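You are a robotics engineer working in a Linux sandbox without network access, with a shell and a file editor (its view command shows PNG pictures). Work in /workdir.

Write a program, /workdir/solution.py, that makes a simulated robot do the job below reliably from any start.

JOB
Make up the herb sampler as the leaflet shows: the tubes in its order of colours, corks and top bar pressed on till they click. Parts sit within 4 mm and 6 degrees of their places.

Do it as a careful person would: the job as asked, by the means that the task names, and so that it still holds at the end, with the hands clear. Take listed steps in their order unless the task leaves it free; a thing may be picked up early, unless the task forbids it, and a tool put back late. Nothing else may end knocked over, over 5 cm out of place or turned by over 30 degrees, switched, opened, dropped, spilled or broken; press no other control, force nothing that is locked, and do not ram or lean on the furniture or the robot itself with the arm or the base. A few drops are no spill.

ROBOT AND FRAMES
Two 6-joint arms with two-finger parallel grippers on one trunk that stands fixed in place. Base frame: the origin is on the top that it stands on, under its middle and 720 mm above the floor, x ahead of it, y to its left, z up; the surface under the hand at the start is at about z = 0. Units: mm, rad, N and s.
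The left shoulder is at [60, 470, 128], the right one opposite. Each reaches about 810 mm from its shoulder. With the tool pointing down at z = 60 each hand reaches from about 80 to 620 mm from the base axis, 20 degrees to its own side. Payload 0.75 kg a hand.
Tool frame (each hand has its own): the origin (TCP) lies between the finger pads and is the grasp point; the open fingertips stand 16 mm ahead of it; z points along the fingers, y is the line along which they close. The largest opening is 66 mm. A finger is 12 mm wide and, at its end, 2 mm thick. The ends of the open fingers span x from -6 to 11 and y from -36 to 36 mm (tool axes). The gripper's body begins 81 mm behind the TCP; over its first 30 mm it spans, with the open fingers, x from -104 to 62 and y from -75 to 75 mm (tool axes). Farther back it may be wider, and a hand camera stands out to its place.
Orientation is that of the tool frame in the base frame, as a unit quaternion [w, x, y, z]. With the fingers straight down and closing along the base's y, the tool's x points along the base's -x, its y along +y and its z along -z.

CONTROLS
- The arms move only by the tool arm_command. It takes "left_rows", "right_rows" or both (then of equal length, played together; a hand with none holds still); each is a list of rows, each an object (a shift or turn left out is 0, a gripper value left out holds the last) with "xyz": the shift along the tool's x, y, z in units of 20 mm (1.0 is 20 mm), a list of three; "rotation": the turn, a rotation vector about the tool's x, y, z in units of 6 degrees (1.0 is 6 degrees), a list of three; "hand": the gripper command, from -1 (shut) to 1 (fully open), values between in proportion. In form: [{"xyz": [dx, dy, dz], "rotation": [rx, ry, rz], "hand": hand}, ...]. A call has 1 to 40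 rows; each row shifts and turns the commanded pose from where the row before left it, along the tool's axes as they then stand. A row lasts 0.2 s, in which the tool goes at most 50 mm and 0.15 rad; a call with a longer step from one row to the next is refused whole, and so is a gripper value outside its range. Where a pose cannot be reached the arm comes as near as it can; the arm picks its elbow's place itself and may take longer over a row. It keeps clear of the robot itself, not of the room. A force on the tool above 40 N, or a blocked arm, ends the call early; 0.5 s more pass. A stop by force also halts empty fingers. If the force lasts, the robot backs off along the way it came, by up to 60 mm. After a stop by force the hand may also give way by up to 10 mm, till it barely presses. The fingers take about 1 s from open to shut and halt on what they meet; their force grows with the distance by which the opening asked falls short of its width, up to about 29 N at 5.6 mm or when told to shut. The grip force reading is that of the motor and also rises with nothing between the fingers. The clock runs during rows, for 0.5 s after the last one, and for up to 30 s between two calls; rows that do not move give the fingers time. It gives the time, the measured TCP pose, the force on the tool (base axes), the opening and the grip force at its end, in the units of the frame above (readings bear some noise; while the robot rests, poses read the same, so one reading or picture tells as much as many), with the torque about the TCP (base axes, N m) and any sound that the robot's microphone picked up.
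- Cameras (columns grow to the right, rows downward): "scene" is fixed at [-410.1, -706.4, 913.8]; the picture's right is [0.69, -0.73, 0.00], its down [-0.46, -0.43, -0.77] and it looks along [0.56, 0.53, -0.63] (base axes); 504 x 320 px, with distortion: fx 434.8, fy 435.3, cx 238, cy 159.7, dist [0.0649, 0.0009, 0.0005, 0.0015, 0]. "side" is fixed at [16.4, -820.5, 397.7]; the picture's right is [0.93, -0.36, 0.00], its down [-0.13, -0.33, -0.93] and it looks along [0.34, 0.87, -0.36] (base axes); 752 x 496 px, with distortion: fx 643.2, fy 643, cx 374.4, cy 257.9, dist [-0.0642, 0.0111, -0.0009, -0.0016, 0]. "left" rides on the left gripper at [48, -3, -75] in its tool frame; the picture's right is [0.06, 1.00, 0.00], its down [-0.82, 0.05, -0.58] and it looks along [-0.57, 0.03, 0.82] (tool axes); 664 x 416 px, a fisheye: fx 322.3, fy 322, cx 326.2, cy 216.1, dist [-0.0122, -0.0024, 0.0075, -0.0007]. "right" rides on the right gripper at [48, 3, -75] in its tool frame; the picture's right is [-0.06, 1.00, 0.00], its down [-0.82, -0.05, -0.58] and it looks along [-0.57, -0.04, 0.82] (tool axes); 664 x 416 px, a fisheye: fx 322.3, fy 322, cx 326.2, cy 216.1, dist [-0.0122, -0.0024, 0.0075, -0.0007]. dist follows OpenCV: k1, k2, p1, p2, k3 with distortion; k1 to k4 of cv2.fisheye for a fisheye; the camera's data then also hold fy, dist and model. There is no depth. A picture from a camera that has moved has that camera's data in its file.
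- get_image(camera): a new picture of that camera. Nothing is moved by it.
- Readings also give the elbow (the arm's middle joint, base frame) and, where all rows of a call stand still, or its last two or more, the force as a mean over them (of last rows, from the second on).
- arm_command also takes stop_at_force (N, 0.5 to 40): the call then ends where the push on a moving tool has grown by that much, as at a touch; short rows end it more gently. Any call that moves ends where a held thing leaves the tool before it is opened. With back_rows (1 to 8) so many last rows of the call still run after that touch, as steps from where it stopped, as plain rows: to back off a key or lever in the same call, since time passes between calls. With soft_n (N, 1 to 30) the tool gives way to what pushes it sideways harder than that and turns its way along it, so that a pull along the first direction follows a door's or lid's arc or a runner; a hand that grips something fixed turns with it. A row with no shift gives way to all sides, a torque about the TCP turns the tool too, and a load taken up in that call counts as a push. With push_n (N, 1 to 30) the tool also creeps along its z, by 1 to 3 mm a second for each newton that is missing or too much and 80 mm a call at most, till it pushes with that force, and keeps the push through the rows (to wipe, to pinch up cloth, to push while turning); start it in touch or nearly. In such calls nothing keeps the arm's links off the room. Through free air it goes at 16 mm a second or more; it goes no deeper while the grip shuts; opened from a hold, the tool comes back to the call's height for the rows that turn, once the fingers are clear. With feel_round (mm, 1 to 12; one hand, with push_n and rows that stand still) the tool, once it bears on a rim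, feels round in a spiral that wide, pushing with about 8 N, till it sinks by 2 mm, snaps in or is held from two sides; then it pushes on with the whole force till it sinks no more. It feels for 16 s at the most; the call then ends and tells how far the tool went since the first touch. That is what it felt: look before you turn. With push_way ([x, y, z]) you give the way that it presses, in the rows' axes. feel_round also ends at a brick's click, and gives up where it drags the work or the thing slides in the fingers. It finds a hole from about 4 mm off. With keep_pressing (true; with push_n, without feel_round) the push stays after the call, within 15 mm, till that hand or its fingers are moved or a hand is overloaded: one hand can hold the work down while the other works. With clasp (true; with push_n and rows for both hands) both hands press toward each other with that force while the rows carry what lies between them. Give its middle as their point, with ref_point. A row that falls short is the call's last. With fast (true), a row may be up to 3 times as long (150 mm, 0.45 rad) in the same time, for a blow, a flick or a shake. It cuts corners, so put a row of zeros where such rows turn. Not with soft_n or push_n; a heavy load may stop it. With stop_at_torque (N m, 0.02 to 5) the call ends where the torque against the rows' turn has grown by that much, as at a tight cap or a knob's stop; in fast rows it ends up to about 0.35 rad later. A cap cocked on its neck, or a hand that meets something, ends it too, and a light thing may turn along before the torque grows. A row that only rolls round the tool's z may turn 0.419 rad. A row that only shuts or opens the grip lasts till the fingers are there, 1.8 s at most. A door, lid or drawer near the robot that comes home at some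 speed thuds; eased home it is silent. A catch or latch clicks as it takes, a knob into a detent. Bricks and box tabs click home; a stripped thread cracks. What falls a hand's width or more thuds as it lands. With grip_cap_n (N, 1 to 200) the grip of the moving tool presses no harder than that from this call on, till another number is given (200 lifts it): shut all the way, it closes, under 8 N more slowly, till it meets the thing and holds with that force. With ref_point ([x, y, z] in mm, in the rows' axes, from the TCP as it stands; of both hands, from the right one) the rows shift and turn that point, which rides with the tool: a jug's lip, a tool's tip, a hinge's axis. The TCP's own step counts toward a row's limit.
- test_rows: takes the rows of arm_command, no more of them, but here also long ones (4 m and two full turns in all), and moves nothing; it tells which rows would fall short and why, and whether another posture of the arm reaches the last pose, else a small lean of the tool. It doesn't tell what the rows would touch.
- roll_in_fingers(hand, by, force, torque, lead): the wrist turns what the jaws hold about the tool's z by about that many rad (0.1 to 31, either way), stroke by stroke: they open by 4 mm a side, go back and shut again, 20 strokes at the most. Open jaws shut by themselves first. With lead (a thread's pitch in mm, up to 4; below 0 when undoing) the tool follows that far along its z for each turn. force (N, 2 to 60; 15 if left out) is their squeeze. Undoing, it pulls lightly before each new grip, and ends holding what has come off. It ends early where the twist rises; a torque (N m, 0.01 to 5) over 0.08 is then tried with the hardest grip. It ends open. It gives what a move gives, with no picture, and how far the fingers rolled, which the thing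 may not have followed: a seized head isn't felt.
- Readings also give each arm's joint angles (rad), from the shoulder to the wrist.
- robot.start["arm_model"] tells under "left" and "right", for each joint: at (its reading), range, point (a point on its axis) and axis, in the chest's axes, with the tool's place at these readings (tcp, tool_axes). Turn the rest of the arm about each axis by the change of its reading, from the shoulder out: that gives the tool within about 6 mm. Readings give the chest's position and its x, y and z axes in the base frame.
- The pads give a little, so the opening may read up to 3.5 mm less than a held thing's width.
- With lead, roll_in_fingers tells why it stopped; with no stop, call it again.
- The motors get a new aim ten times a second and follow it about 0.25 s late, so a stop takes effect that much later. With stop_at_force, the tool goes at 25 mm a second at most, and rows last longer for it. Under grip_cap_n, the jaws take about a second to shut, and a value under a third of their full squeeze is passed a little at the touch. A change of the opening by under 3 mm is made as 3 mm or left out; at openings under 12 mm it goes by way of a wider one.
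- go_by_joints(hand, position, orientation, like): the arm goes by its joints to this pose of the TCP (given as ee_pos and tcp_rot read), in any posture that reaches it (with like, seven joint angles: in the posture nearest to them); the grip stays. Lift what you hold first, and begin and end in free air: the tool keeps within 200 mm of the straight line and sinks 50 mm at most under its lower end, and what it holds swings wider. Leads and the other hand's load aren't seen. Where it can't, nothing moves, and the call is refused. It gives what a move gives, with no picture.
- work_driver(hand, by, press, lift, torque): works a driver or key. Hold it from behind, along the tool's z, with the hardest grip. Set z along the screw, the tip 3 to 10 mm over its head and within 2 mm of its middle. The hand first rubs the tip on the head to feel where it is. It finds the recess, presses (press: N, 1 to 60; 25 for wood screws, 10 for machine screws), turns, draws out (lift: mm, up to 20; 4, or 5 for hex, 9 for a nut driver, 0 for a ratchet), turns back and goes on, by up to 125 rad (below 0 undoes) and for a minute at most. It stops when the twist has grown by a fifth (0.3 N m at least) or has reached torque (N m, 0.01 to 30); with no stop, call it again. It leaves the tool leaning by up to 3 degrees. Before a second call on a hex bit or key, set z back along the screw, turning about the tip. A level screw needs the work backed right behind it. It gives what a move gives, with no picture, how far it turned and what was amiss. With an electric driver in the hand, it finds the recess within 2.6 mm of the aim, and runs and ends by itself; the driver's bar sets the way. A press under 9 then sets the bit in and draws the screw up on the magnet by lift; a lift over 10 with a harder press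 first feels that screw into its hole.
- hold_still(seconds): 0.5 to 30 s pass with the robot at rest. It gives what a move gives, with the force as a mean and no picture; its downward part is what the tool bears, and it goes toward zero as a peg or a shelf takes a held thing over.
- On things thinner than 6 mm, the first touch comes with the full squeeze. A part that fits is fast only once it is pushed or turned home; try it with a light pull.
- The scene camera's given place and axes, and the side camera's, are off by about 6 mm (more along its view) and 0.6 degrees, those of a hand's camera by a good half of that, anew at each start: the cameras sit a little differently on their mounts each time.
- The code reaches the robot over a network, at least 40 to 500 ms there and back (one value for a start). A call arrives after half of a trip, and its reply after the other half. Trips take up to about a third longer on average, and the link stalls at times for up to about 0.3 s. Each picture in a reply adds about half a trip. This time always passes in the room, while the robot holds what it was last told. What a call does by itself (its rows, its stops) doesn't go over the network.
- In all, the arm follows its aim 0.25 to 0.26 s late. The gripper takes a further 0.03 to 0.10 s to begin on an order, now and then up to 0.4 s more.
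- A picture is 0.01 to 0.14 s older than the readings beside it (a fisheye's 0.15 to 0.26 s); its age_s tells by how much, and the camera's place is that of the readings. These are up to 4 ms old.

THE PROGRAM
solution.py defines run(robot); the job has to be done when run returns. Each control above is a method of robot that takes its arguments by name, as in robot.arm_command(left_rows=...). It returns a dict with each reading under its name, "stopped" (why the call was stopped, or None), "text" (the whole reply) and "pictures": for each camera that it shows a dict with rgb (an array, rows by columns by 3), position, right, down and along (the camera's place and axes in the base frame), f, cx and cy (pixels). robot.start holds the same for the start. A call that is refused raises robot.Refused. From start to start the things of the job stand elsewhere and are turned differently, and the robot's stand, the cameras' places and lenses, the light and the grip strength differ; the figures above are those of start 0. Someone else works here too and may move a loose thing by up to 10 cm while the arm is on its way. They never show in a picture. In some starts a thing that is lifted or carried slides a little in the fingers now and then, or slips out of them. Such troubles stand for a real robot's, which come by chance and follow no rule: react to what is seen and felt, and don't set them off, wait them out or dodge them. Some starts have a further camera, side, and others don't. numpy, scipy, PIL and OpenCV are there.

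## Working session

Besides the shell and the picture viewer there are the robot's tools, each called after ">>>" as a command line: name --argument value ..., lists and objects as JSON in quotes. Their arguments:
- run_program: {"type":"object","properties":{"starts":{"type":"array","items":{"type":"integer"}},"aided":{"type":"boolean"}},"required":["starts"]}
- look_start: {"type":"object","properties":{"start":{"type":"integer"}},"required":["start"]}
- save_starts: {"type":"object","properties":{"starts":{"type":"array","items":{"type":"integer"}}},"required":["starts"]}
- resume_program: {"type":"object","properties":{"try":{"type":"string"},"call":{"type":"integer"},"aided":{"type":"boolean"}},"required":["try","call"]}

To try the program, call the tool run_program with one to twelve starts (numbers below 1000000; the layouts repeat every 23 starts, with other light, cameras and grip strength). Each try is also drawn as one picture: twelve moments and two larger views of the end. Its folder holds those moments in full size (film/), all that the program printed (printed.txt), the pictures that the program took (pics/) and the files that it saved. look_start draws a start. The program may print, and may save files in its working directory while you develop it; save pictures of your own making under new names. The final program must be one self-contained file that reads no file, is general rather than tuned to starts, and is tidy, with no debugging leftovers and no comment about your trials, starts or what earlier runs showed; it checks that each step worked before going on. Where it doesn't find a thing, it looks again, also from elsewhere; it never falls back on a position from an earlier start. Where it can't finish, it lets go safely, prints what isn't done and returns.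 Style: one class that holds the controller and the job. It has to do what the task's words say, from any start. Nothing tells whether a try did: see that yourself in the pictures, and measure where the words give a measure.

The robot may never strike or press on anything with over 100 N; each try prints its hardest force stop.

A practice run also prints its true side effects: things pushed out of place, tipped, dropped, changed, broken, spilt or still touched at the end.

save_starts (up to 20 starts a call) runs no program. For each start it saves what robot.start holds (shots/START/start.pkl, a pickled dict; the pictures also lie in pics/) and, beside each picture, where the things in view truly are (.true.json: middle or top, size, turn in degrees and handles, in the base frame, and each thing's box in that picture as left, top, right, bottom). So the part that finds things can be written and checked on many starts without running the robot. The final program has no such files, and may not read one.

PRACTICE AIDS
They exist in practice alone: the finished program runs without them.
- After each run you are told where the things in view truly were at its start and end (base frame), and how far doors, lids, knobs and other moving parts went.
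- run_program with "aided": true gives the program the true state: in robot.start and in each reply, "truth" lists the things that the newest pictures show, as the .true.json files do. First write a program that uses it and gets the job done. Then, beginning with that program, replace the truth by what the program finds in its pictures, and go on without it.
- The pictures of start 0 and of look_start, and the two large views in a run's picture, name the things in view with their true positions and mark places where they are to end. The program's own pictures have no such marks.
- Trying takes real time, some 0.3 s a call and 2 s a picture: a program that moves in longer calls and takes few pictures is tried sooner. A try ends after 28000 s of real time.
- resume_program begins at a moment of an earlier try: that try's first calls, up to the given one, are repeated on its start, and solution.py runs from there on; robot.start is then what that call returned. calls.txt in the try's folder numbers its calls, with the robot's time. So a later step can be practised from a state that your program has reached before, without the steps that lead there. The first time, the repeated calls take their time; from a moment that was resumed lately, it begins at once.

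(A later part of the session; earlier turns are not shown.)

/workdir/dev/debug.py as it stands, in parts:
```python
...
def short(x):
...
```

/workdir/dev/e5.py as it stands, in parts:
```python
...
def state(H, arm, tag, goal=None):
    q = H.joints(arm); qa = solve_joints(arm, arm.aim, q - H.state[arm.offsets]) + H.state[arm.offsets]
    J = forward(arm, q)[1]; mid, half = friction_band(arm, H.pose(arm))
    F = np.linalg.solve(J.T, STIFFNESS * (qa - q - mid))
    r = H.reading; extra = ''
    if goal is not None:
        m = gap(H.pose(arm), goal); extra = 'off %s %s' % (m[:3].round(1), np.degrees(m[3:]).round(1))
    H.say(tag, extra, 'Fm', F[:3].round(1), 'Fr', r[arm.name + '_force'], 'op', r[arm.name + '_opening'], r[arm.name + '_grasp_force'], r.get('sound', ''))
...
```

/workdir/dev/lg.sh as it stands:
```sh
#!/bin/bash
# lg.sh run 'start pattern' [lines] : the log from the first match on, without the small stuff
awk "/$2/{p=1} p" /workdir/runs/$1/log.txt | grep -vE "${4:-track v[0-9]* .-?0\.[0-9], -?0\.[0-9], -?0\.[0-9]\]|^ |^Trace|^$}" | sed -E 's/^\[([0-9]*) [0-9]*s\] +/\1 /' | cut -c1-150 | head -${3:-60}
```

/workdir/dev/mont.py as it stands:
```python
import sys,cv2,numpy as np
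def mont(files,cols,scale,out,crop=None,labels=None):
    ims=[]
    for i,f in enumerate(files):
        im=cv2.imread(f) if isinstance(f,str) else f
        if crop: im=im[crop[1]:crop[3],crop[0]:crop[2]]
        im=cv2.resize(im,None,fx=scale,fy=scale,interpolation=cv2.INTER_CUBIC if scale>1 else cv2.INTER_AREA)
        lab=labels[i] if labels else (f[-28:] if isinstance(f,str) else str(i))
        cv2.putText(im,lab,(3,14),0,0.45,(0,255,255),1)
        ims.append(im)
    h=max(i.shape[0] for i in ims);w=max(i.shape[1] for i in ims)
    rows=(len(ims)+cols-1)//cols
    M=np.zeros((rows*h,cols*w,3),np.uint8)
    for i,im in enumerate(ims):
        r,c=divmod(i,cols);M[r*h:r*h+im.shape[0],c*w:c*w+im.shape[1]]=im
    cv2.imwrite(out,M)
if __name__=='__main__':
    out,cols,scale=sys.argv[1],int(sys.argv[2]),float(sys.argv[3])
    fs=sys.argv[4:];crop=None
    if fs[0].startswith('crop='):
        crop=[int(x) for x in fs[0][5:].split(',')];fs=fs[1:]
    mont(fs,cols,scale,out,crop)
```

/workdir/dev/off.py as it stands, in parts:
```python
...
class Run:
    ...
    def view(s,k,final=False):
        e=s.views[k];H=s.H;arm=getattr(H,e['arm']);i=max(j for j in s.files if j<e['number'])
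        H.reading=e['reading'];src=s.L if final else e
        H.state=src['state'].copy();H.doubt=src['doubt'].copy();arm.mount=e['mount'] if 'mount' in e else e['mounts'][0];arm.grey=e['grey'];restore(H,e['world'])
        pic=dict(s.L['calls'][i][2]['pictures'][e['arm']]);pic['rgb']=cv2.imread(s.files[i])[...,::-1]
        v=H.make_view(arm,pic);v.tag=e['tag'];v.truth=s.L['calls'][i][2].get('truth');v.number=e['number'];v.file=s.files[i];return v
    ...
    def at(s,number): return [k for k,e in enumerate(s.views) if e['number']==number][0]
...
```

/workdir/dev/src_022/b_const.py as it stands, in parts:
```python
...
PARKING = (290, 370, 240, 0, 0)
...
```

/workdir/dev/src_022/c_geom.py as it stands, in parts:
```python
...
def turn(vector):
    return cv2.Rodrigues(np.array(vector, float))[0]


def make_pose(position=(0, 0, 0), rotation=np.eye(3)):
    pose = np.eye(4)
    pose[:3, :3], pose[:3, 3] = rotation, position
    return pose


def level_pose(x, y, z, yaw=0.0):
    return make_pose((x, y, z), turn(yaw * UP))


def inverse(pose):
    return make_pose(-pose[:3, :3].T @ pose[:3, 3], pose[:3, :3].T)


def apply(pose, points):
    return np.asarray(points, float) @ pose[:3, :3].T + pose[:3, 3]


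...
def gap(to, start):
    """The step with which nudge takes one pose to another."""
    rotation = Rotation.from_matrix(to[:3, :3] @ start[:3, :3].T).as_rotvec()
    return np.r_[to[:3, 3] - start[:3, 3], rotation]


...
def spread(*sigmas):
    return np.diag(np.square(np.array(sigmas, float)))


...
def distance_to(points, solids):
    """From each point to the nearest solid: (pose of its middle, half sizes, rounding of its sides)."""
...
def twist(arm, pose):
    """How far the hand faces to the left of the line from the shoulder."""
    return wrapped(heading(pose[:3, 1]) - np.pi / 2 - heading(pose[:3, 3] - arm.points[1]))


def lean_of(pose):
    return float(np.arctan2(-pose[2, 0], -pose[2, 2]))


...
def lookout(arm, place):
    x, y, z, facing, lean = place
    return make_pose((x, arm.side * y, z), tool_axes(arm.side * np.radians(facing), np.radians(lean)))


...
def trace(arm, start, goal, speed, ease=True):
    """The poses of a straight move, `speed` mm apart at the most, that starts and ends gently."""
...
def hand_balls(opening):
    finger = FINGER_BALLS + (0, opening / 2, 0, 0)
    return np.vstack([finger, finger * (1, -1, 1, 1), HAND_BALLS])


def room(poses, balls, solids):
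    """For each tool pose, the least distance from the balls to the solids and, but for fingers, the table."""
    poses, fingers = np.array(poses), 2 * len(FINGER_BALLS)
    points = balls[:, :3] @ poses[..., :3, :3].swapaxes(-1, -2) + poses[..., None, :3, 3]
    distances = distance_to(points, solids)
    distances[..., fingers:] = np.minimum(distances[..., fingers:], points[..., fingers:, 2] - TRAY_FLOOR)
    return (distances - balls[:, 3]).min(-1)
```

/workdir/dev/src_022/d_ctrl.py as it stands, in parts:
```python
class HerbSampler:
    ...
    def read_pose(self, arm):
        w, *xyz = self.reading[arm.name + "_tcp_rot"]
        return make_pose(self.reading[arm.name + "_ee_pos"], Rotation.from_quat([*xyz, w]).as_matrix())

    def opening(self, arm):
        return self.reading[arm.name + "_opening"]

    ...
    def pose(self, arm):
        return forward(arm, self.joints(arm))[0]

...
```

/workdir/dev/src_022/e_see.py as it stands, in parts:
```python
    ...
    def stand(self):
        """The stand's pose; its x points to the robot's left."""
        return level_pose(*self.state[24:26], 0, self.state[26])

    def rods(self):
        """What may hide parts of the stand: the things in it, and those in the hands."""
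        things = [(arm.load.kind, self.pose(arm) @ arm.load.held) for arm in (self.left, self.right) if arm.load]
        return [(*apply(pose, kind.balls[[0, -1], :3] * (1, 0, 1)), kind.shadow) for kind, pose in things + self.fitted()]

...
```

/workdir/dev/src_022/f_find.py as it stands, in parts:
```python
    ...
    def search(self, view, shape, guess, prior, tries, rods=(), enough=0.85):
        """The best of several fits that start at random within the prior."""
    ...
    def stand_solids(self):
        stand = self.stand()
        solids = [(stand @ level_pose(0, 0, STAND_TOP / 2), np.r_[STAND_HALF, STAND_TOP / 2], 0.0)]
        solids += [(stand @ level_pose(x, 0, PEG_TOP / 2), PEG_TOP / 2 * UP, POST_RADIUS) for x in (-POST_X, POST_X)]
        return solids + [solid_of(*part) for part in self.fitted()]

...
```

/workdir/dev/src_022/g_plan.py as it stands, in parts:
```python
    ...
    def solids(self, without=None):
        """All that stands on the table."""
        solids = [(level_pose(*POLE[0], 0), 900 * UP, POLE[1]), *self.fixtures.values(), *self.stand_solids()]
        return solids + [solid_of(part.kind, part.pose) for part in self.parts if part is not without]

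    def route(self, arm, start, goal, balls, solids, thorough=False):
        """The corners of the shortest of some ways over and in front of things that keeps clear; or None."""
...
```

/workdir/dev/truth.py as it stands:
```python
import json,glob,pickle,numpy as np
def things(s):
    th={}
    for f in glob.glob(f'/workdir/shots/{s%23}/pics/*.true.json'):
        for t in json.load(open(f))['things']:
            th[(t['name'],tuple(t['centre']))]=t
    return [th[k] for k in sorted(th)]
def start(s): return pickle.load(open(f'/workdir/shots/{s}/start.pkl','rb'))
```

View /tmp/a.png

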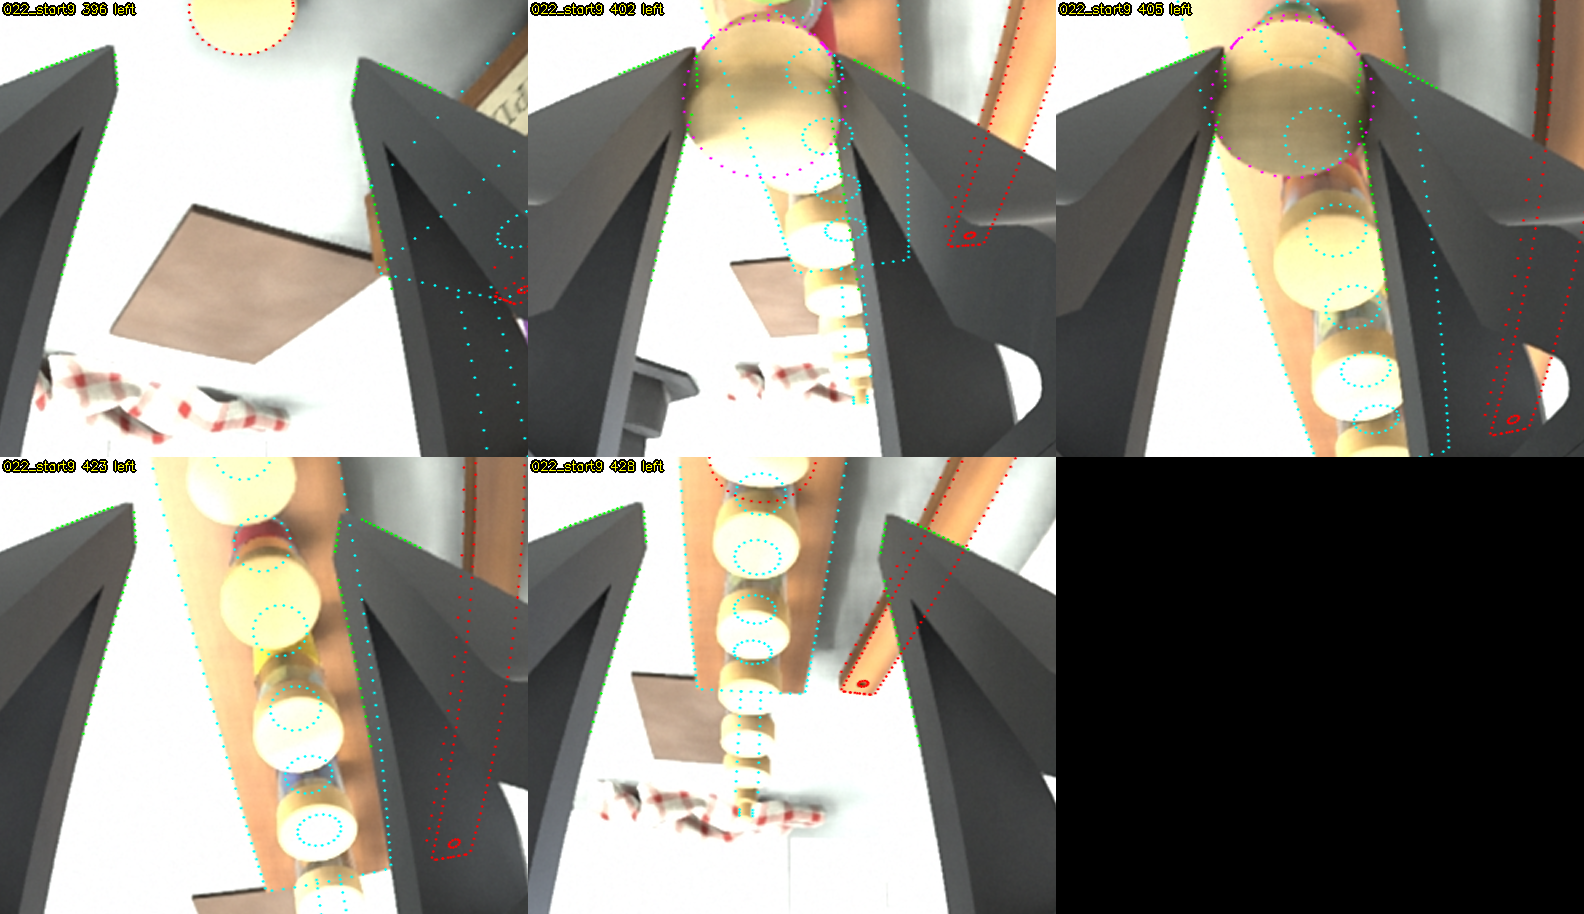

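```bash
cd /workdir/dev; sed -n '335,425p' ../runs/022_start19/log.txt | grep -vE 'ease|pressed' | sed -E 's/^\[([0-9]*) [0-9]*s\] +/\1 /' | cut -c1-150
```

```text
390 wring [0.3, 0.5, -4.3, 0.0]
393 opening 38.20 38.2 0.1
394 > inspect cork 2
396 track v396 [-0.4, 0.3, -0.0][-0.0, 0.0, -0.0] fit(57 0.85)
396 measure v396 cork 2 [1.2, -0.9, -0.9][0.5, 1.0, -0.0]
396 > thumb cork 2 0
399 track v399 [0.0, -0.1, -0.0][-0.0, 0.0, 0.0] fit(40 0.82)
401 touch [63.2, -0.7, 133.4] lean 8
405 SOUND heard: snap
407 CHECKPOINT 407 407
407 > put cork 1
407 > take cork([261.5, -343.8, 12.0] t69) plan(R [11, 50, 0] c13)
411 locate v411 cork([261.6, -345.0, 12.0] t72) -> True
414 locate v414 cork([262.9, -345.9, 12.5] t73) -> True
422 opening 0 0.0 22.3
423 opening 45.00 45.0 0.1
424 TROUBLE in take cork([261.5, -343.8, 12.0] t69) plan(R [11, 50, 0] c13) : the fingers missed the cork
424 > recover 
426 > put cork 1
426 > take cork([262.9, -345.9, 12.5] t73) plan(R [12, 50, 0] c15)
429 locate v429 cork([261.4, -344.9, 12.7] t73) -> True
432 locate v432 cork([262.0, -345.3, 11.8] t69) -> True
440 opening 0 25.2 33.0
441 > set_down R [24]
442 carry R [24] 36.00 0.95 -> 6
444 load v444 R True [-4.8, 0.0, -2.8][0.0, 0.6, 0.0]
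448 opening 38.20 38.2 0.0
449 > take cork([215.0, -30.0, 11.4] t0) plan(L [-88, 10, 0] c7)
454 locate v454 cork([215.0, -30.0, 11.4] t0) -> False
454 find_corks v454 -> [cork([221.4, -36.3, 12.2] t67)]
454 > take cork([221.4, -36.3, 12.2] t67) plan(R [101, 26, -7] c33)
458 locate v458 cork([222.3, -35.4, 11.7] t64) -> True
466 opening 0 25.0 32.7
467 > set_down R [24]
468 carry R [24] 36.00 0.95 -> 7
470 load v470 R True [0.7, -0.1, 0.9][0.0, 0.6, 0.0]
474 opening 37.70 37.7 0.1
475 > take cork([215.0, -90.0, 11.4] t0) plan(L [-45, 18, 0] c8)
479 locate v479 cork([215.8, -97.8, 11.5] t0) -> True
481 opening 0 25.2 33.0
483 carry L [24] 30 0.48 -> 13
483 > insert L [105.0, 0.0, 109.0]
485 track v485 None None
485 find_stand v485 -> None
485 TROUBLE in insert L [105.0, 0.0, 109.0] : the stand is not where it was
485 > recover 
487 > survey_stand 
491 track v491 None None
491 find_stand v491 -> None
494 track v494 None None
494 find_stand v494 -> None
497 find_stand v497 -> None
500 track v500 None None
500 find_stand v500 -> None
503 track v503 None None
503 find_stand v503 -> None
506 track v506 None None
506 find_stand v506 -> None
```

```bash
cd /workdir/dev; rm -f /tmp/a.png; python3 show.py 3 0.9 022_start19:414,444,454,458,479,485,491,494,500
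```

```text
(no output)
```

View /tmp/a.png

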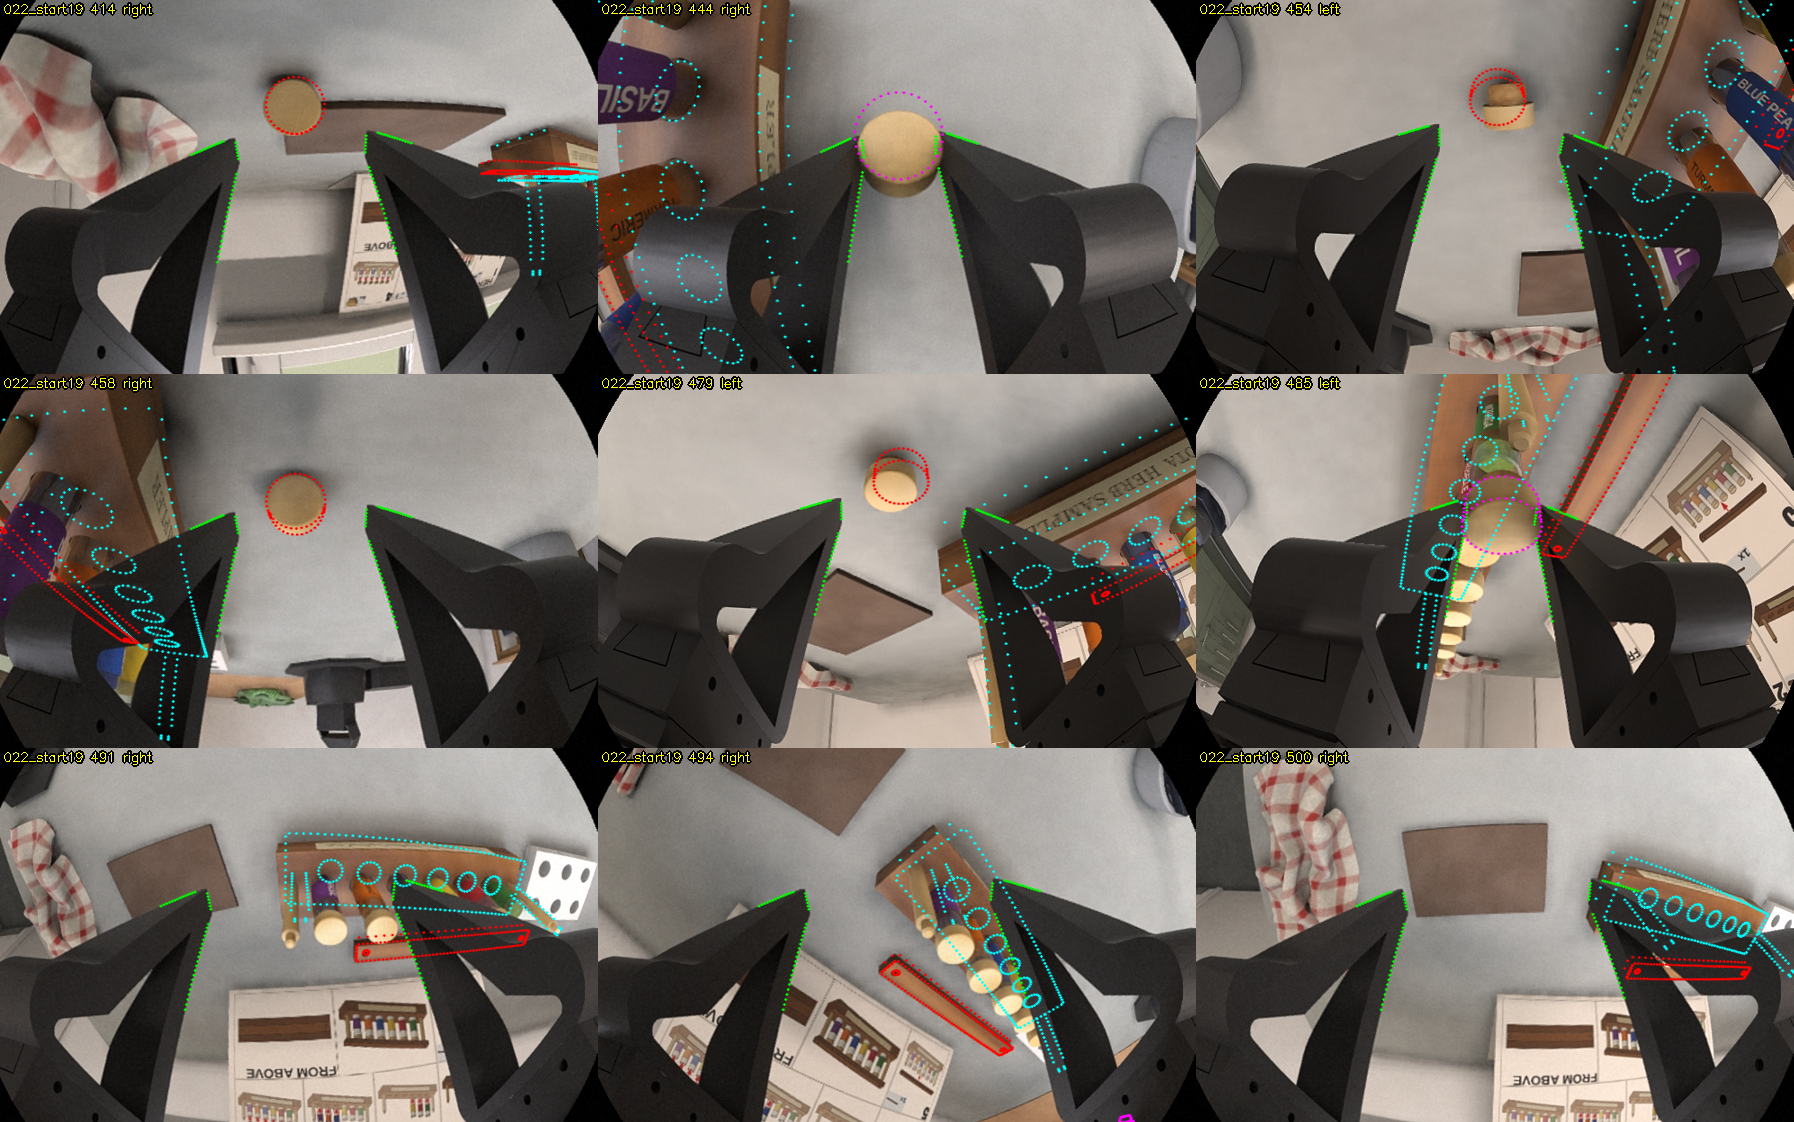

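```bash
cd /workdir/dev; python3 - <<'E'
import pickle,numpy as np
L=pickle.load(open('../runs/022_start19/log.pkl','rb'))
for i in range(440,484):
    n,k,r=L['calls'][i]
    if n=='arm_command':
        a='left' if 'left_rows' in k else 'right'
        print(i+1,a[0],len(k[a+'_rows']),r[a+'_ee_pos'],r[a+'_force'],r[a+'_opening'])
E
for s in 15 21 16; do echo == $s; grep -E "track v.*None|find_stand|TROUBLE|> (calib|survey|put)" ../runs/022_start$s/log.txt | sed -E 's/^\[([0-9]*) [0-9]*s\] +/\1 /' | awk '{printf "%s | ", $0}' | sed 's/track //g; s/None None/N/g; s/find_stand/F/g' | cut -c1-1800; echo; done
```

```text
441 r 13 [254.0, -337.3, 56.5] [2.4, 3.3, -3.5] 25.2
442 r 30 [227.9, -11.2, 49.1] [-3.3, -12.2, -2.4] 25.2
445 r 7 [226.8, -17.9, 21.7] [4.2, 7.7, 4.4] 25.2
446 r 6 [227.6, -18.0, 20.1] [-7.5, -15.3, 6.2] 25.2
447 r 5 [228.3, -16.4, 22.3] [-6.1, -6.9, 4.4] 25.2
448 r 1 [228.6, -16.6, 22.1] [-2.8, 3.6, 5.5] 38.2
449 r 9 [242.7, 6.2, 50.3] [-4.6, -5.1, -5.4] 38.2
450 r 40 [323.2, -369.3, 229.5] [-0.1, 0.9, 2.0] 38.2
451 r 1 [323.2, -369.3, 229.5] [2.8, 1.9, 0.1] 38.2
452 l 18 [220.4, -26.4, 84.6] [2.2, -6.7, 2.5] 45.2
455 l 18 [290.7, 366.7, 243.6] [-0.3, 1.1, -2.1] 45.2
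456 r 23 [228.1, -65.0, 58.4] [-0.4, 1.8, -2.2] 45.2
459 r 11 [226.0, -41.5, 18.1] [0.0, -0.6, 3.1] 45.2
460 r 5 [221.5, -46.1, 19.9] [-2.3, -4.5, -0.7] 45.2
461 r 6 [222.7, -45.9, 23.0] [-0.7, -3.6, 2.8] 45.2
462 r 6 [221.3, -50.3, 17.0] [-4.9, -15.2, 20.9] 43.7
463 r 8 [223.2, -47.8, 17.7] [-1.2, -2.4, 4.1] 45.2
464 r 6 [221.4, -48.7, 18.8] [-6.4, -6.1, 3.4] 45.2
465 r 7 [222.5, -48.3, 19.6] [-3.0, -1.4, 4.1] 45.2
466 r 1 [222.6, -47.6, 19.9] [-2.5, 0.2, 3.8] 25.0
467 r 10 [229.2, -41.4, 47.5] [2.5, 3.5, -0.9] 25.0
468 r 14 [222.4, -79.8, 51.7] [-0.2, -3.8, -0.8] 25.0
471 r 6 [219.7, -79.8, 24.6] [-0.7, -0.6, 2.1] 25.0
472 r 6 [222.7, -82.9, 24.1] [-0.3, 3.4, 14.8] 24.7
473 r 5 [225.6, -84.4, 24.7] [-2.2, -2.1, 5.1] 24.7
474 r 1 [226.4, -85.0, 23.2] [-1.3, -2.1, 2.5] 37.7
475 r 9 [229.5, -58.3, 52.7] [-2.7, -8.4, -2.3] 37.7
476 r 31 [322.6, -371.5, 230.6] [3.0, 1.6, 0.5] 37.7
477 l 20 [209.0, -80.1, 78.8] [-0.5, 1.7, -0.3] 45.2
480 l 11 [222.3, -98.7, 31.6] [0.1, -0.1, -0.9] 45.2
481 l 1 [222.3, -98.8, 31.7] [-0.2, 0.1, 0.8] 25.2
482 l 8 [222.1, -98.2, 61.1] [2.5, -9.3, 0.9] 25.2
483 l 18 [332.7, 148.9, 173.5] [0.1, 0.0, -0.2] 25.2
== 15
2 > survey_stand  | 6 F v6 -> fit(203 0.88) | 6 > calibrate L | 18 F v9 -> fit(273 0.95) | 18 v18 N | 18 F v12 -> fit(284 0.98) | 18 v18 N | 18 F v15 -> fit(179 0.87) | 18 v18 N | 18 F v18 -> fit(104 0.96) | 18 v9 N | 18 v12 N | 18 v15 N | 21 F v9 -> fit(273 0.95) | 21 v18 N | 21 v21 N | 21 F v12 -> fit(284 0.98) | 21 v18 N | 21 v21 N | 21 F v15 -> fit(179 0.87) | 21 v18 N | 21 v21 N | 21 F v18 -> fit(104 0.96) | 21 v9 N | 21 v12 N | 21 v15 N | 21 F v21 -> fit(216 0.91) | 21 v9 N | 21 v12 N | 21 v15 N | 24 F v9 -> fit(273 0.95) | 24 v18 N | 24 v21 N | 24 v24 N | 24 F v12 -> fit(284 0.98) | 24 v18 N | 24 v21 N | 24 v24 N | 24 F v15 -> fit(179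 0.87) | 24 v18 N | 24 v21 N | 24 v24 N | 24 F v18 -> fit(105 0.97) | 24 v9 N | 24 v12 N | 24 v15 N | 24 F v21 -> fit(216 0.91) | 24 v9 N | 24 v12 N | 24 v15 N | 24 F v24 -> fit(137 0.97) | 24 v9 N | 24 v12 N | 24 v15 N | 27 F v9 -> fit(272 0.94) | 27 v18 N | 27 v21 N | 27 v24 N | 27 v27 N | 27 F v12 -> fit(283 0.97) | 27 v18 N | 27 v21 N | 27 v24 N | 27 v27 N | 27 F v15 -> fit(178 0.87) | 27 v18 N | 27 v21 N | 27 v24 N | 27 v27 N | 27 F v18 -> fit(105 0.97) | 27 v9 N | 27 v12 N | 27 v15 N | 27 > calibrate R | 40 F v31 -> fit(166 0.83) | 56 > survey_leaflet  | 66 > put tube 3 | 91 > put tube 2 | 117 > put tube 1 | 144 > put tube 6 | 170 > put tube 5 | 197 > put tube 4 | 218 > put cork 4 | 251 > put cork 5 | 283 > put cork 6 | 322 > put cork 3 | 352 > put cork 2 | 430 > put cork 1 | 481 > put top bar | 

== 21
2 > survey_stand  | 6 F v6 -> fit(192 0.85) | 6 > calibrate L | 18 F v9 -> fit(281 0.98) | 18 v12 N | 18 v15 N | 18 v18 N | 18 F v12 -> fit(259 0.87) | 18 v9 N | 18 F v15 -> fit(179 0.99) | 18 v9 N | 18 F v18 -> fit(121 0.98) | 18 v9 N | 21 F v9 -> fit(281 0.98) | 21 v12 N | 21 v15 N | 21 v18 N | 21 v21 N | 21 F v12 -> fit(259 0.87) | 21 v9 N | 21 > calibrate R | 34 F v25 -> fit(264 0.95) | 34 > survey_leaflet  | 47 > put tube 3 | 74 > put tube 2 | 101 > put tube 1 | 130 > put tube 6 | 156 > put tube 5 | 182 > put tube 4 | 208 > put cork 4 | 244 > put cork 5 | 277 > put cork 6 | 311 > put cork 3 | 346 > put cork 2 | 382 > put cork 1 | 389 TROUBLE in carry R [24] 30 0.48 : the cork cannot be brought to its place | 389 > put_aside R | 431 > put top bar | 

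== 16
2 > survey_stand  | 6 F v6 -> fit(237 0.98) | 6 > calibrate L | 18 F v9 -> fit(205 0.95) | 18 > calibrate R | 31 F v22 -> fit(208 0.98) | 41 > survey_leaflet  | 60 > put tube 3 | 84 > put tube 2 | 107 > put tube 1 | 131 > put tube 6 | 144 v144 N | 144 F v144 -> None | 144 TROUBLE in insert L [-105.0, 0.0, 10.0] : the stand is not where it was | 146 > survey_stand  | 150 F v150 -> fit(196 0.94) | 150 > put tube 6 | 154 v154 N | 154 F v154 -> None | 170 > put tube 5 | 196 > put tube 4 | 222 > put cork 4 | 257 > put cork 5 | 291 > put cork 6 | 322 > put cork 3 | 358 > put cork 2 | 394 > put cork 1 | 452 > put top bar | 
```

```bash
cd /workdir/dev; cat > t53.py <<'E'
from off import *
R=Run('022_start19');H=R.H
old=level_pose(327,44,0,np.radians(86));new=level_pose(334,36,0,np.radians(90))
for k,e in enumerate(R.views):
    if not 395<e['number']<495: continue
    v=R.view(k);b=H.stand();out=[]
    for g in (b,new@inverse(old)@b):
        f=H.search(v,stand_outline,g,spread(2,2,2,.005,.005,.01),10,H.rods())
        out.append('%d %.2f %s'%(f.hits,f.share,short(gap(f.pose,g))))
    print(v.number,v.arm.name[0],*out,sep=' | ')
E
python3 t53.py
```

```text
396 | l | 60 0.86 [-1.0, 0.6, 2.6][0.2, 0.1, -0.1] | 50 0.81 [-6.2, 8.0, 1.9][0.0, -0.1, -3.3]
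399 | l | 44 0.88 [-0.4, -0.0, 0.7][0.1, 0.0, -0.0] | 32 0.50 [-7.1, -3.7, 3.0][0.4, -0.1, -2.8]
411 | r | 0 0.00 [0.0, 0.0, 0.0][0.0, 0.0, 0.0] | 0 0.00 [0.0, 0.0, 0.0][0.0, 0.0, 0.0]
414 | r | 0 0.00 [0.0, 0.0, 0.0][0.0, 0.0, 0.0] | 10 0.71 [0.8, -0.4, 0.6][0.1, 0.0, 0.0]
429 | r | 0 0.00 [0.0, 0.0, 0.0][0.0, 0.0, 0.0] | 0 0.00 [0.0, 0.0, 0.0][0.0, 0.0, 0.0]
432 | r | 0 0.00 [0.0, 0.0, 0.0][0.0, 0.0, 0.0] | 11 0.73 [1.3, -0.4, 1.1][0.0, 0.0, 0.1]
444 | r | 19 1.00 [1.7, -1.2, 0.4][0.0, -0.1, -0.0] | 10 0.38 [-1.1, 0.4, 0.3][-0.0, -0.1, -0.0]
454 | l | 11 0.46 [-1.0, 0.1, -1.1][0.1, 0.0, -0.3] | 25 0.96 [-1.4, -0.2, 0.0][0.0, 0.1, -0.2]
458 | r | 13 0.38 [-3.1, -2.3, 0.6][0.1, -0.1, -0.0] | 21 0.81 [-0.9, -2.0, 0.4][0.1, -0.1, -0.4]
470 | r | 18 0.49 [0.5, -3.3, 1.3][0.1, -0.0, 0.2] | 29 0.72 [2.1, -0.5, 0.7][-0.0, -0.0, 0.4]
479 | l | 26 0.57 [0.2, -1.0, -0.1][-0.1, -0.0, 0.1] | 53 1.00 [0.8, 0.1, 0.7][-0.1, 0.1, 0.6]
485 | l | 26 0.36 [6.1, -1.0, 0.1][-0.2, 0.2, 3.2] | 65 0.83 [1.2, 0.8, -0.3][-0.1, -0.0, 0.6]
491 | r | 69 0.50 [2.2, -7.5, 1.1][0.1, 0.0, 1.7] | 113 0.84 [0.2, 0.2, 0.6][-0.1, 0.0, 0.3]
494 | r | 37 0.36 [3.6, -6.3, -0.6][0.2, 0.1, 0.0] | 79 0.71 [1.8, 0.2, -0.2][-0.1, -0.1, 0.3]
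```

```bash
cd /workdir/dev; cat > t54.py <<'E'
from off import *
R=Run('022_start19');H=R.H
v=R.view(R.at(444));arm=H.right
calls=R.L['calls']
# rebuild aims of calls 445..451 from rows, starting from measured pose at 444
H.reading=calls[443][2] if 'right_ee_pos' in calls[443][2] else calls[442][2]
aim=H.pose(arm);balls=hand_balls(38);solids=H.stand_solids()
for i in range(444,451):
    n,k,r=calls[i]
    if n!='arm_command': continue
    out=[]
    for row in k['right_rows']:
        aim=aim@make_pose(np.array(row['xyz'])*20,turn(np.radians(np.array(row['rotation'])*6)))
        P=apply(aim,balls[:,:3]);d=distance_to(P,solids)-balls[:,3];j=d.argmin()
        out.append('%.0f'%d[j]+('' if d[j]>14 else '(%s@%s)'%(balls[j].round().astype(int).tolist(),P[j].round().astype(int).tolist())))
    H.reading=r;print(i+1,short(aim),'real',short(H.pose(arm)),' '.join(out[:22]))
print(np.degrees(lean_of(v.tool)),np.degrees(twist(arm,v.tool)))
E
python3 t54.py
```

```text
445 [219.7, -25.9, 26.4] real [223.1, -25.4, 27.0] -13([-10, -62, -88, 15]@[303, 22, 121]) -7([17, -62, -88, 15]@[298, -6, 126]) -4([17, -62, -88, 15]@[292, -9, 122]) -2([17, -62, -88, 15]@[290, -10, 120]) -1([17, -62, -88, 15]@[289, -10, 119]) -1([17, -62, -88, 15]@[289, -10, 119]) -1([17, -62, -88, 15]@[289, -10, 109])
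446 [226.2, -30.1, 14.5] real [224.0, -25.0, 26.3] -13([17, -62, -88, 15]@[301, -14, 82]) -13([17, -62, -88, 15]@[301, -15, 79]) -13([17, -62, -88, 15]@[300, -15, 78]) -12([17, -62, -88, 15]@[300, -15, 78]) -12([17, -62, -88, 15]@[300, -15, 78]) -12([17, -62, -88, 15]@[301, -11, 91])
447 [227.7, -30.0, 18.9] real [224.9, -23.0, 29.3] -17([17, -62, -88, 15]@[310, -9, 89]) -17([17, -62, -88, 15]@[310, -9, 89]) -17([17, -62, -88, 15]@[310, -9, 89]) -17([17, -62, -88, 15]@[310, -9, 89]) -16([17, -62, -88, 15]@[308, -9, 89])
448 [227.7, -30.0, 18.9] real [225.2, -23.2, 29.1] -16([17, -62, -88, 15]@[308, -9, 89])
449 [244.7, -5.6, 62.8] real [241.3, -1.5, 58.0] -21([-10, -62, -88, 15]@[313, 19, 67]) -25([-10, -62, -88, 15]@[316, 24, 76]) -23([-10, -62, -88, 15]@[319, 28, 84]) -17([-10, -62, -88, 15]@[323, 33, 93]) -17([17, -46, -88, 15]@[314, 13, 116]) -19([17, -46, -88, 15]@[315, 15, 119]) -20([17, -46, -88, 15]@[315, 15, 121]) -20([17, -46, -88, 15]@[315, 15, 121]) -15([17, -46, -88, 15]@[315, 16, 132])
450 [323.4, -368.8, 240.2] real [312.6, -368.8, 232.0] -17([-10, -46, -88, 15]@[324, 33, 115]) -20([18, -36, -66, 10]@[312, -19, 121]) -18([-3, -36, -66, 10]@[315, -16, 124]) -12([17, -34, -33, 10]@[301, -60, 113]) -13([-8, -34, -33, 10]@[308, -52, 115]) -16([-8, -34, -33, 10]@[310, -67, 126]) -5([-8, -34, -33, 10]@[314, -83, 136]) -8([-8, -34, -33, 10]@[315, -97, 147]) 5([-6, -30, -18, 7]@[308, -112, 145]) 20 32 35 40 48 60 71 83 96 111 125 139 153
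451 [324.6, -368.3, 246.8] real [312.6, -368.8, 232.0] 253
-21.533054396351748 19.825889575480726
```

```bash
cd /workdir/dev; cat > t54.py <<'E'
from off import *
R=Run('022_start19');H=R.H
v=R.view(R.at(444));arm=H.right
calls=R.L['calls'];solids=H.stand_solids();print(H.state[24:])
for i in range(440,451):
    n,k,r=calls[i]
    if n=='get_image': continue
    H.reading=r;balls=hand_balls(H.opening(arm));p=H.pose(arm)
    P=apply(p,balls[:,:3]);d=distance_to(P,solids)-balls[:,3];j=d.argmin()
    print(i+1,short(p),'lean %.0f twist %.0f'%(np.degrees(lean_of(p)),np.degrees(twist(arm,p))),'%.0f'%d[j],balls[j].round().astype(int).tolist(),P[j].round().astype(int).tolist(),r['right_force'])
H.reading=calls[448][2];start=H.pose(arm);goal=lookout(arm,PARKING)
way=H.route(arm,start,goal,balls,H.solids());print([short(w) for w in way])
poses=[p for leg in zip([start]+way,way) for p in trace(arm,*leg,32)]
print(len(poses),room(poses,balls,solids).round().tolist())
E
python3 t54.py
```

```text
[319.9561325   44.15222561   1.49314981]
441 [257.9, -350.1, 57.1] lean 44 twist -19 211 [-10, 62, -88, 15] [192, -299, 126] [2.4, 3.3, -3.5]
442 [224.4, -18.8, 54.6] lean -22 twist 20 -3 [-10, -62, -88, 15] [292, 23, 127] [-3.3, -12.2, -2.4]
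443 [224.2, -18.4, 55.5] lean -22 twist 20 -3 [-10, -62, -88, 15] [292, 23, 128] [-3.2, -10.9, -1.4]
445 [223.1, -25.4, 27.0] lean -21 twist 20 -4 [17, -62, -88, 15] [292, -10, 110] [4.2, 7.7, 4.4]
446 [224.0, -25.0, 26.3] lean -22 twist 21 -8 [17, -62, -88, 15] [299, -8, 104] [-7.5, -15.3, 6.2]
447 [224.9, -23.0, 29.3] lean -23 twist 21 -12 [-10, -62, -88, 15] [303, 21, 90] [-6.1, -6.9, 4.4]
448 [225.2, -23.2, 29.1] lean -23 twist 21 -12 [-10, -62, -88, 15] [303, 21, 90] [-2.8, 3.6, 5.5]
449 [241.3, -1.5, 58.0] lean -23 twist 23 -20 [17, -62, -88, 15] [326, 20, 123] [-4.6, -5.1, -5.4]
450 [312.6, -368.8, 232.0] lean -5 twist -22 251 [-10, 62, -88, 15] [331, -304, 316] [-0.1, 0.9, 2.0]
451 [312.6, -368.8, 232.0] lean -5 twist -22 251 [-10, 62, -88, 15] [331, -304, 316] [2.8, 1.9, 0.1]Traceback (most recent call last):
  File "/workdir/dev/t54.py", line 12, in <module>
    way=H.route(arm,start,goal,balls,H.solids());print([short(w) for w in way])
                                                                          ^^^
TypeError: 'NoneType' object is not iterable
```

```bash
cd /workdir/dev; cat > t55.py <<'E'
import sys,glob,re
for d in sorted(glob.glob('/workdir/runs/%s_*'%sys.argv[1]),key=lambda d:int(d.split('start')[-1])):
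    L=open(d+'/log.txt').read().split('\n');cur=None
    for l in L:
        if '> take' in l: cur=[l];continue
        if cur is not None:
            if ' ease ' in l: cur.append(l)
            if ' opening 0' in l:
                if len(cur)>3 or 'cork' in cur[0] and float(l.split()[-2])<24:
                    m=re.search(r'\[(\d+) .*take (.*)',cur[0])
                    print(d.split('start')[-1],m.group(1),m.group(2),l.split()[-2]);print('      ',re.search(r'ease (\[.*?\])',cur[1]).group(1).replace(' ','') if len(cur)>1 else '',*[c.split('-> ')[1].replace(' ','') for c in cur[1:]])
                cur=None
E
python3 t55.py 022 | cut -c1-190 | head -70
```

```text
15 352 cork([295.9, -136.8, 12.0] t92) plan(R [346, 0, 0] c10) 22.0
       [-0.8,-1.6,0.8,-0.5] [-0.4,-0.8,0.6,0.6]
17 332 cork([376.2, -147.2, 11.9] t93) plan(R [360, -22, 0] c10) 21.8
       
17 448 cork([405.6, -231.2, 18.7] t92) plan(R [96, 10, 0] c4) 21.8
       
19 407 cork([261.5, -343.8, 12.0] t69) plan(R [11, 50, 0] c13) 0.0
       [24.9,2.6,-23.5,1.7] [35.9,6.6,-26.7,1.8] [36.2,6.8,-26.7,2.2] [36.2,6.9,-26.7,2.1] [36.2,6.9,-26.7,1.8] [36.5,7.7,-26.1,1.9] [36.4,7.6,-26.2,1.9]
19 426 cork([262.9, -345.9, 12.5] t73) plan(R [12, 50, 0] c15) 25.2
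       [-4.1,3.6,1.1,0.5] [0.6,8.8,3.5,-0.7] [2.4,8.5,4.0,-1.5] [7.0,9.0,4.5,-1.9] [4.5,-1.1,-1.1,-5.4] [4.7,1.6,4.0,-3.6] [1.3,0.5,-1.6,-2.9]
19 454 cork([221.4, -36.3, 12.2] t67) plan(R [101, 26, -7] c33) 25.0
       [-0.7,4.3,5.5,-1.3] [5.2,7.9,2.5,-2.1] [4.7,6.8,-1.5,-2.1] [6.9,10.7,3.4,-1.5] [5.3,7.4,1.9,-2.3] [7.6,7.9,-0.1,-3.2] [6.6,7.2,-1.4,-3.8]
20 328 cork([416.4, -200.9, 18.8] t92) plan(R [87, 10, 0] c4) 21.8
       [0.7,1.4,0.5,-0.4] [0.7,0.5,0.5,0.2]
20 345 cork([215.0, -30.0, 13.8] t92) plan(R [90, 50, 0] c23) 25.1
       [1.7,4.6,3.0,0.6] [-1.2,-0.4,-3.0,0.5] [-0.7,-0.2,-2.8,0.3] [0.2,-0.1,-1.5,0.2]
20 484 top bar([434.6, 27.3, 7.7] t0) plan(L [271, 18, -13] c26) 31.4
       [-0.2,-0.6,-3.1,-0.2] [-1.1,-0.1,-2.2,-0.2] [-1.1,-0.1,-2.3,-0.4] [-1.2,-0.2,-2.2,-0.4] [-1.3,-0.1,-2.3,-0.5] [-1.2,-0.2,-2.3,0.2] [-1.3,-0.2,-2.5,-0.3]
22 400 cork([215.0, -90.0, 11.4] t0) plan(L [-75, 10, 0] c6) 0.0
       
```

```bash
cd /workdir/dev; python3 - <<'E'
import pickle,numpy as np
L=pickle.load(open('../runs/022_start19/log.pkl','rb'))
for i in list(range(411,417))+list(range(429,440)):
    n,k,r=L['calls'][i]
    if n=='arm_command':
        a='left' if 'left_rows' in k else 'right'
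        print(i+1,a[0],len(k[a+'_rows']),r[a+'_ee_pos'],r[a+'_force'],r[a+'_joint angles'],r['text'].split('\n')[0][:160])
print(L['start']['arm_model']['right']['range'])
E
ls ../runs/022_start19/film | head -20
```

```text
412 r 10 [209.5, -339.9, 54.9] [0.6, -0.9, -3.1] [1.513, -0.552, 0.0, 2.991, -1.262, 0.841, 2.218] time_s: 713.3
415 r 11 [221.2, -338.5, 44.8] [-2.9, 0.1, 4.3] [1.372, -0.468, 0.0, 2.998, -1.435, 0.731, 2.299] time_s: 716.0
416 r 19 [211.3, -341.9, 49.2] [3.1, 4.7, -4.1] [1.473, -0.529, 0.0, 2.997, -1.286, 0.803, 2.208] time_s: 716.9
417 r 25 [211.1, -342.1, 49.2] [3.5, 6.3, -3.9] [1.475, -0.531, 0.0, 2.997, -1.283, 0.805, 2.208] time_s: 717.7
430 r 10 [216.6, -342.0, 62.3] [3.4, 5.6, 0.3] [1.312, -0.661, 0.0, 2.944, -1.103, 0.726, 1.85] time_s: 734.5
433 r 11 [248.4, -339.9, 18.4] [-1.0, 3.7, -4.7] [1.023, -0.278, 0.0, 2.946, -1.777, 0.497, 2.396] time_s: 739.0
434 r 4 [247.1, -343.8, 18.7] [0.3, 2.6, -3.4] [0.923, -0.342, 0.0, 2.906, -1.456, 0.377, 1.97] time_s: 740.5
435 r 6 [249.6, -343.3, 20.8] [1.0, 3.5, -2.4] [0.827, -0.361, 0.0, 2.857, -1.08, 0.311, 1.531] time_s: 742.3
436 r 6 [250.5, -345.5, 22.0] [0.0, -2.3, -4.3] [0.749, -0.363, 0.0, 2.806, -0.646, 0.325, 1.049] time_s: 744.2
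437 r 8 [256.1, -338.2, 28.1] [-2.9, -0.7, 1.1] [0.688, -0.356, 0.0, 2.752, -0.34, 0.346, 0.712] time_s: 746.5
438 r 4 [258.4, -342.1, 22.4] [-6.6, -2.7, 1.6] [0.642, -0.297, 0.0, 2.697, -0.202, 0.424, 0.552] time_s: 748.0
439 r 5 [263.5, -342.5, 27.3] [-5.5, -2.2, 0.7] [0.607, -0.276, 0.0, 2.639, -0.117, 0.511, 0.45] time_s: 749.7
440 r 1 [263.6, -342.0, 27.5] [-3.6, -0.8, -0.7] [0.606, -0.276, 0.0, 2.637, -0.11, 0.51, 0.445] time_s: 750.7
[[-3.05433, 3.05433], [-1.81514, 1.22173], [0.0, 0.0], [0.03491, 3.10669], [-3.05433, 3.05433], [-1.8326, 2.19911], [-3.05433, 3.05433]]
00_0s.png
01_51s.png
02_97s.png
03_161s.png
04_260s.png
05_398s.png
06_647s.png
07_807s.png
08_1002s.png
09_1235s.png
10_1521s.png
11_1785s.png
```

View /workdir/start0/pics/000_side.png

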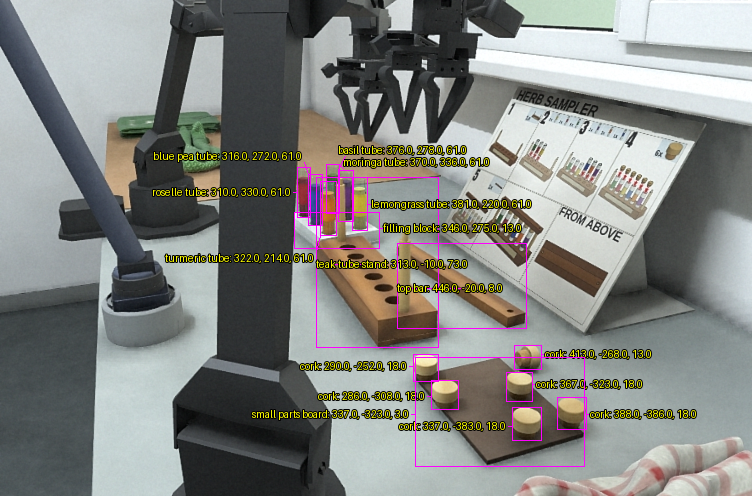

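```bash
cd /workdir/dev; cat > t56.py <<'E'
from off import *
for d in sorted(glob.glob('/workdir/runs/02[12]_*')):
    R=Run(d);H=R.H;rows=[]
    for i,(n,k,r) in enumerate(R.L['calls']):
        if n=='arm_command' and isinstance(r,dict):
            a=H.left if 'left_rows' in k else H.right
            H.reading=r;p=H.read_pose(a);w=apply(p,a.wrist);q=r[a.name+'_joint angles']
            rows.append((q[3],np.linalg.norm((w-a.points[1])[:2]),q[5],i+1))
    rows=np.array(rows);print(d[-11:],'elbow max %.2f @%d'%tuple(rows[rows[:,0].argmax(),[0,3]]),'radius min %.0f @%d'%tuple(rows[rows[:,1].argmin(),[1,3]]),'wrist min %.2f @%d'%tuple(rows[rows[:,2].argmin(),[2,3]]))
E
python3 t56.py; ./lg.sh 022_start17 '> put cork 2' 70 '^$|ease|pressed|track|wring|opening' | grep -A32 "take cork(.413\|take cork(.40" | head -50
```

```text
/021_start0 elbow max 2.52 @303 radius min 185 @414 wrist min 0.44 @303
/021_start1 elbow max 2.37 @632 radius min 185 @678 wrist min 0.43 @425
021_start10 elbow max 2.59 @308 radius min 185 @305 wrist min 0.33 @385
021_start11 elbow max 2.45 @378 radius min 181 @462 wrist min 0.51 @329
021_start12 elbow max 2.46 @291 radius min 201 @66 wrist min 0.43 @332
021_start13 elbow max 2.66 @301 radius min 165 @298 wrist min 0.43 @302
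/021_start2 elbow max 2.56 @287 radius min 184 @39 wrist min 0.46 @288
/021_start4 elbow max 2.42 @310 radius min 183 @195 wrist min 0.38 @346
/021_start5 elbow max 2.43 @347 radius min 183 @528 wrist min 0.54 @292
/021_start6 elbow max 2.35 @70 radius min 183 @183 wrist min 0.67 @189
/021_start7 elbow max 2.71 @331 radius min 152 @328 wrist min 0.41 @389
/021_start8 elbow max 2.27 @68 radius min 185 @450 wrist min 0.38 @289
022_start14 elbow max 2.40 @333 radius min 185 @42 wrist min 0.38 @336
022_start15 elbow max 2.57 @373 radius min 196 @54 wrist min 0.39 @378
022_start16 elbow max 2.68 @401 radius min 183 @51 wrist min 0.45 @138
022_start17 elbow max 2.69 @393 radius min 183 @45 wrist min 0.38 @384
022_start18 elbow max 2.85 @328 radius min 140 @325 wrist min 0.52 @292
022_start19 elbow max 3.00 @415 radius min 87 @412 wrist min 0.31 @435
022_start20 elbow max 2.65 @372 radius min 184 @52 wrist min 0.36 @357
022_start21 elbow max 2.51 @350 radius min 212 @347 wrist min 0.35 @396
022_start22 elbow max 2.55 @388 radius min 184 @45 wrist min 0.35 @336
/022_start3 elbow max 2.54 @333 radius min 185 @36 wrist min 0.49 @333
/022_start6 elbow max 2.35 @79 radius min 183 @52 wrist min 0.67 @211
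/022_start9 elbow max 2.41 @67 radius min 184 @924 wrist min 0.43 @283
448 > take cork([405.6, -231.2, 18.7] t92) plan(R [96, 10, 0] c4)
451 locate v451 cork([410.1, -228.5, 14.3] t92) -> True
454 > set_down R [24]
455 carry R [24] 36.00 0.95 -> 18
457 load v457 R True [0.1, 0.4, 0.8][1.3, 0.0, -0.1]
464 > take cork([215.0, -30.0, 13.8] t92) plan(R [90, 50, 0] c23)
467 locate v467 cork([214.2, -27.4, 13.6] t94) -> True
470 locate v470 cork([215.3, -25.2, 13.5] t97) -> True
473 > set_down R [24]
474 carry R [24] 36.00 0.95 -> 7
476 load v476 R True [0.2, -0.1, -0.2][0.0, 1.0, 0.0]
483 > take cork([215.0, -90.0, 11.4] t0) plan(L [-75, 18, 0] c6)
487 locate v487 cork([214.4, -87.5, 8.8] t0) -> True
491 carry L [24] 30 0.48 -> 15
491 > insert L [63.0, 0.0, 109.0]
493 load v493 L True [0.0, -0.0, -2.2][-0.1, 1.2, 0.0]
496 load v496 L True [0.3, 0.2, -0.4][-0.2, 0.4, 0.1]
505 > inspect cork 2
507 measure v507 cork 2 [-0.4, -0.1, 0.9][-0.8, 0.5, -0.0]
507 > thumb cork 2 0
512 touch [61.3, 0.3, 134.3] lean 9
516 SOUND heard: snap
518 CHECKPOINT 518 518
518 > put cork 1
518 > take cork([295.1, -358.9, 12.9] t91) plan(R [88, 50, 0] c23)
522 locate v522 cork([294.7, -358.3, 13.5] t94) -> True
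525 locate v525 cork([294.7, -358.3, 13.5] t94) -> False
528 > set_down R [24]
529 carry R [24] 36.00 0.95 -> 7
531 load v531 R True [-1.0, -0.1, 0.5][-0.0, 0.7, 0.0]
538 > take cork([215.0, -90.0, 11.4] t0) plan(L [-75, 10, 0] c6)
542 locate v542 cork([215.4, -88.5, 9.5] t0) -> True
546 carry L [24] 30 0.48 -> 14
```

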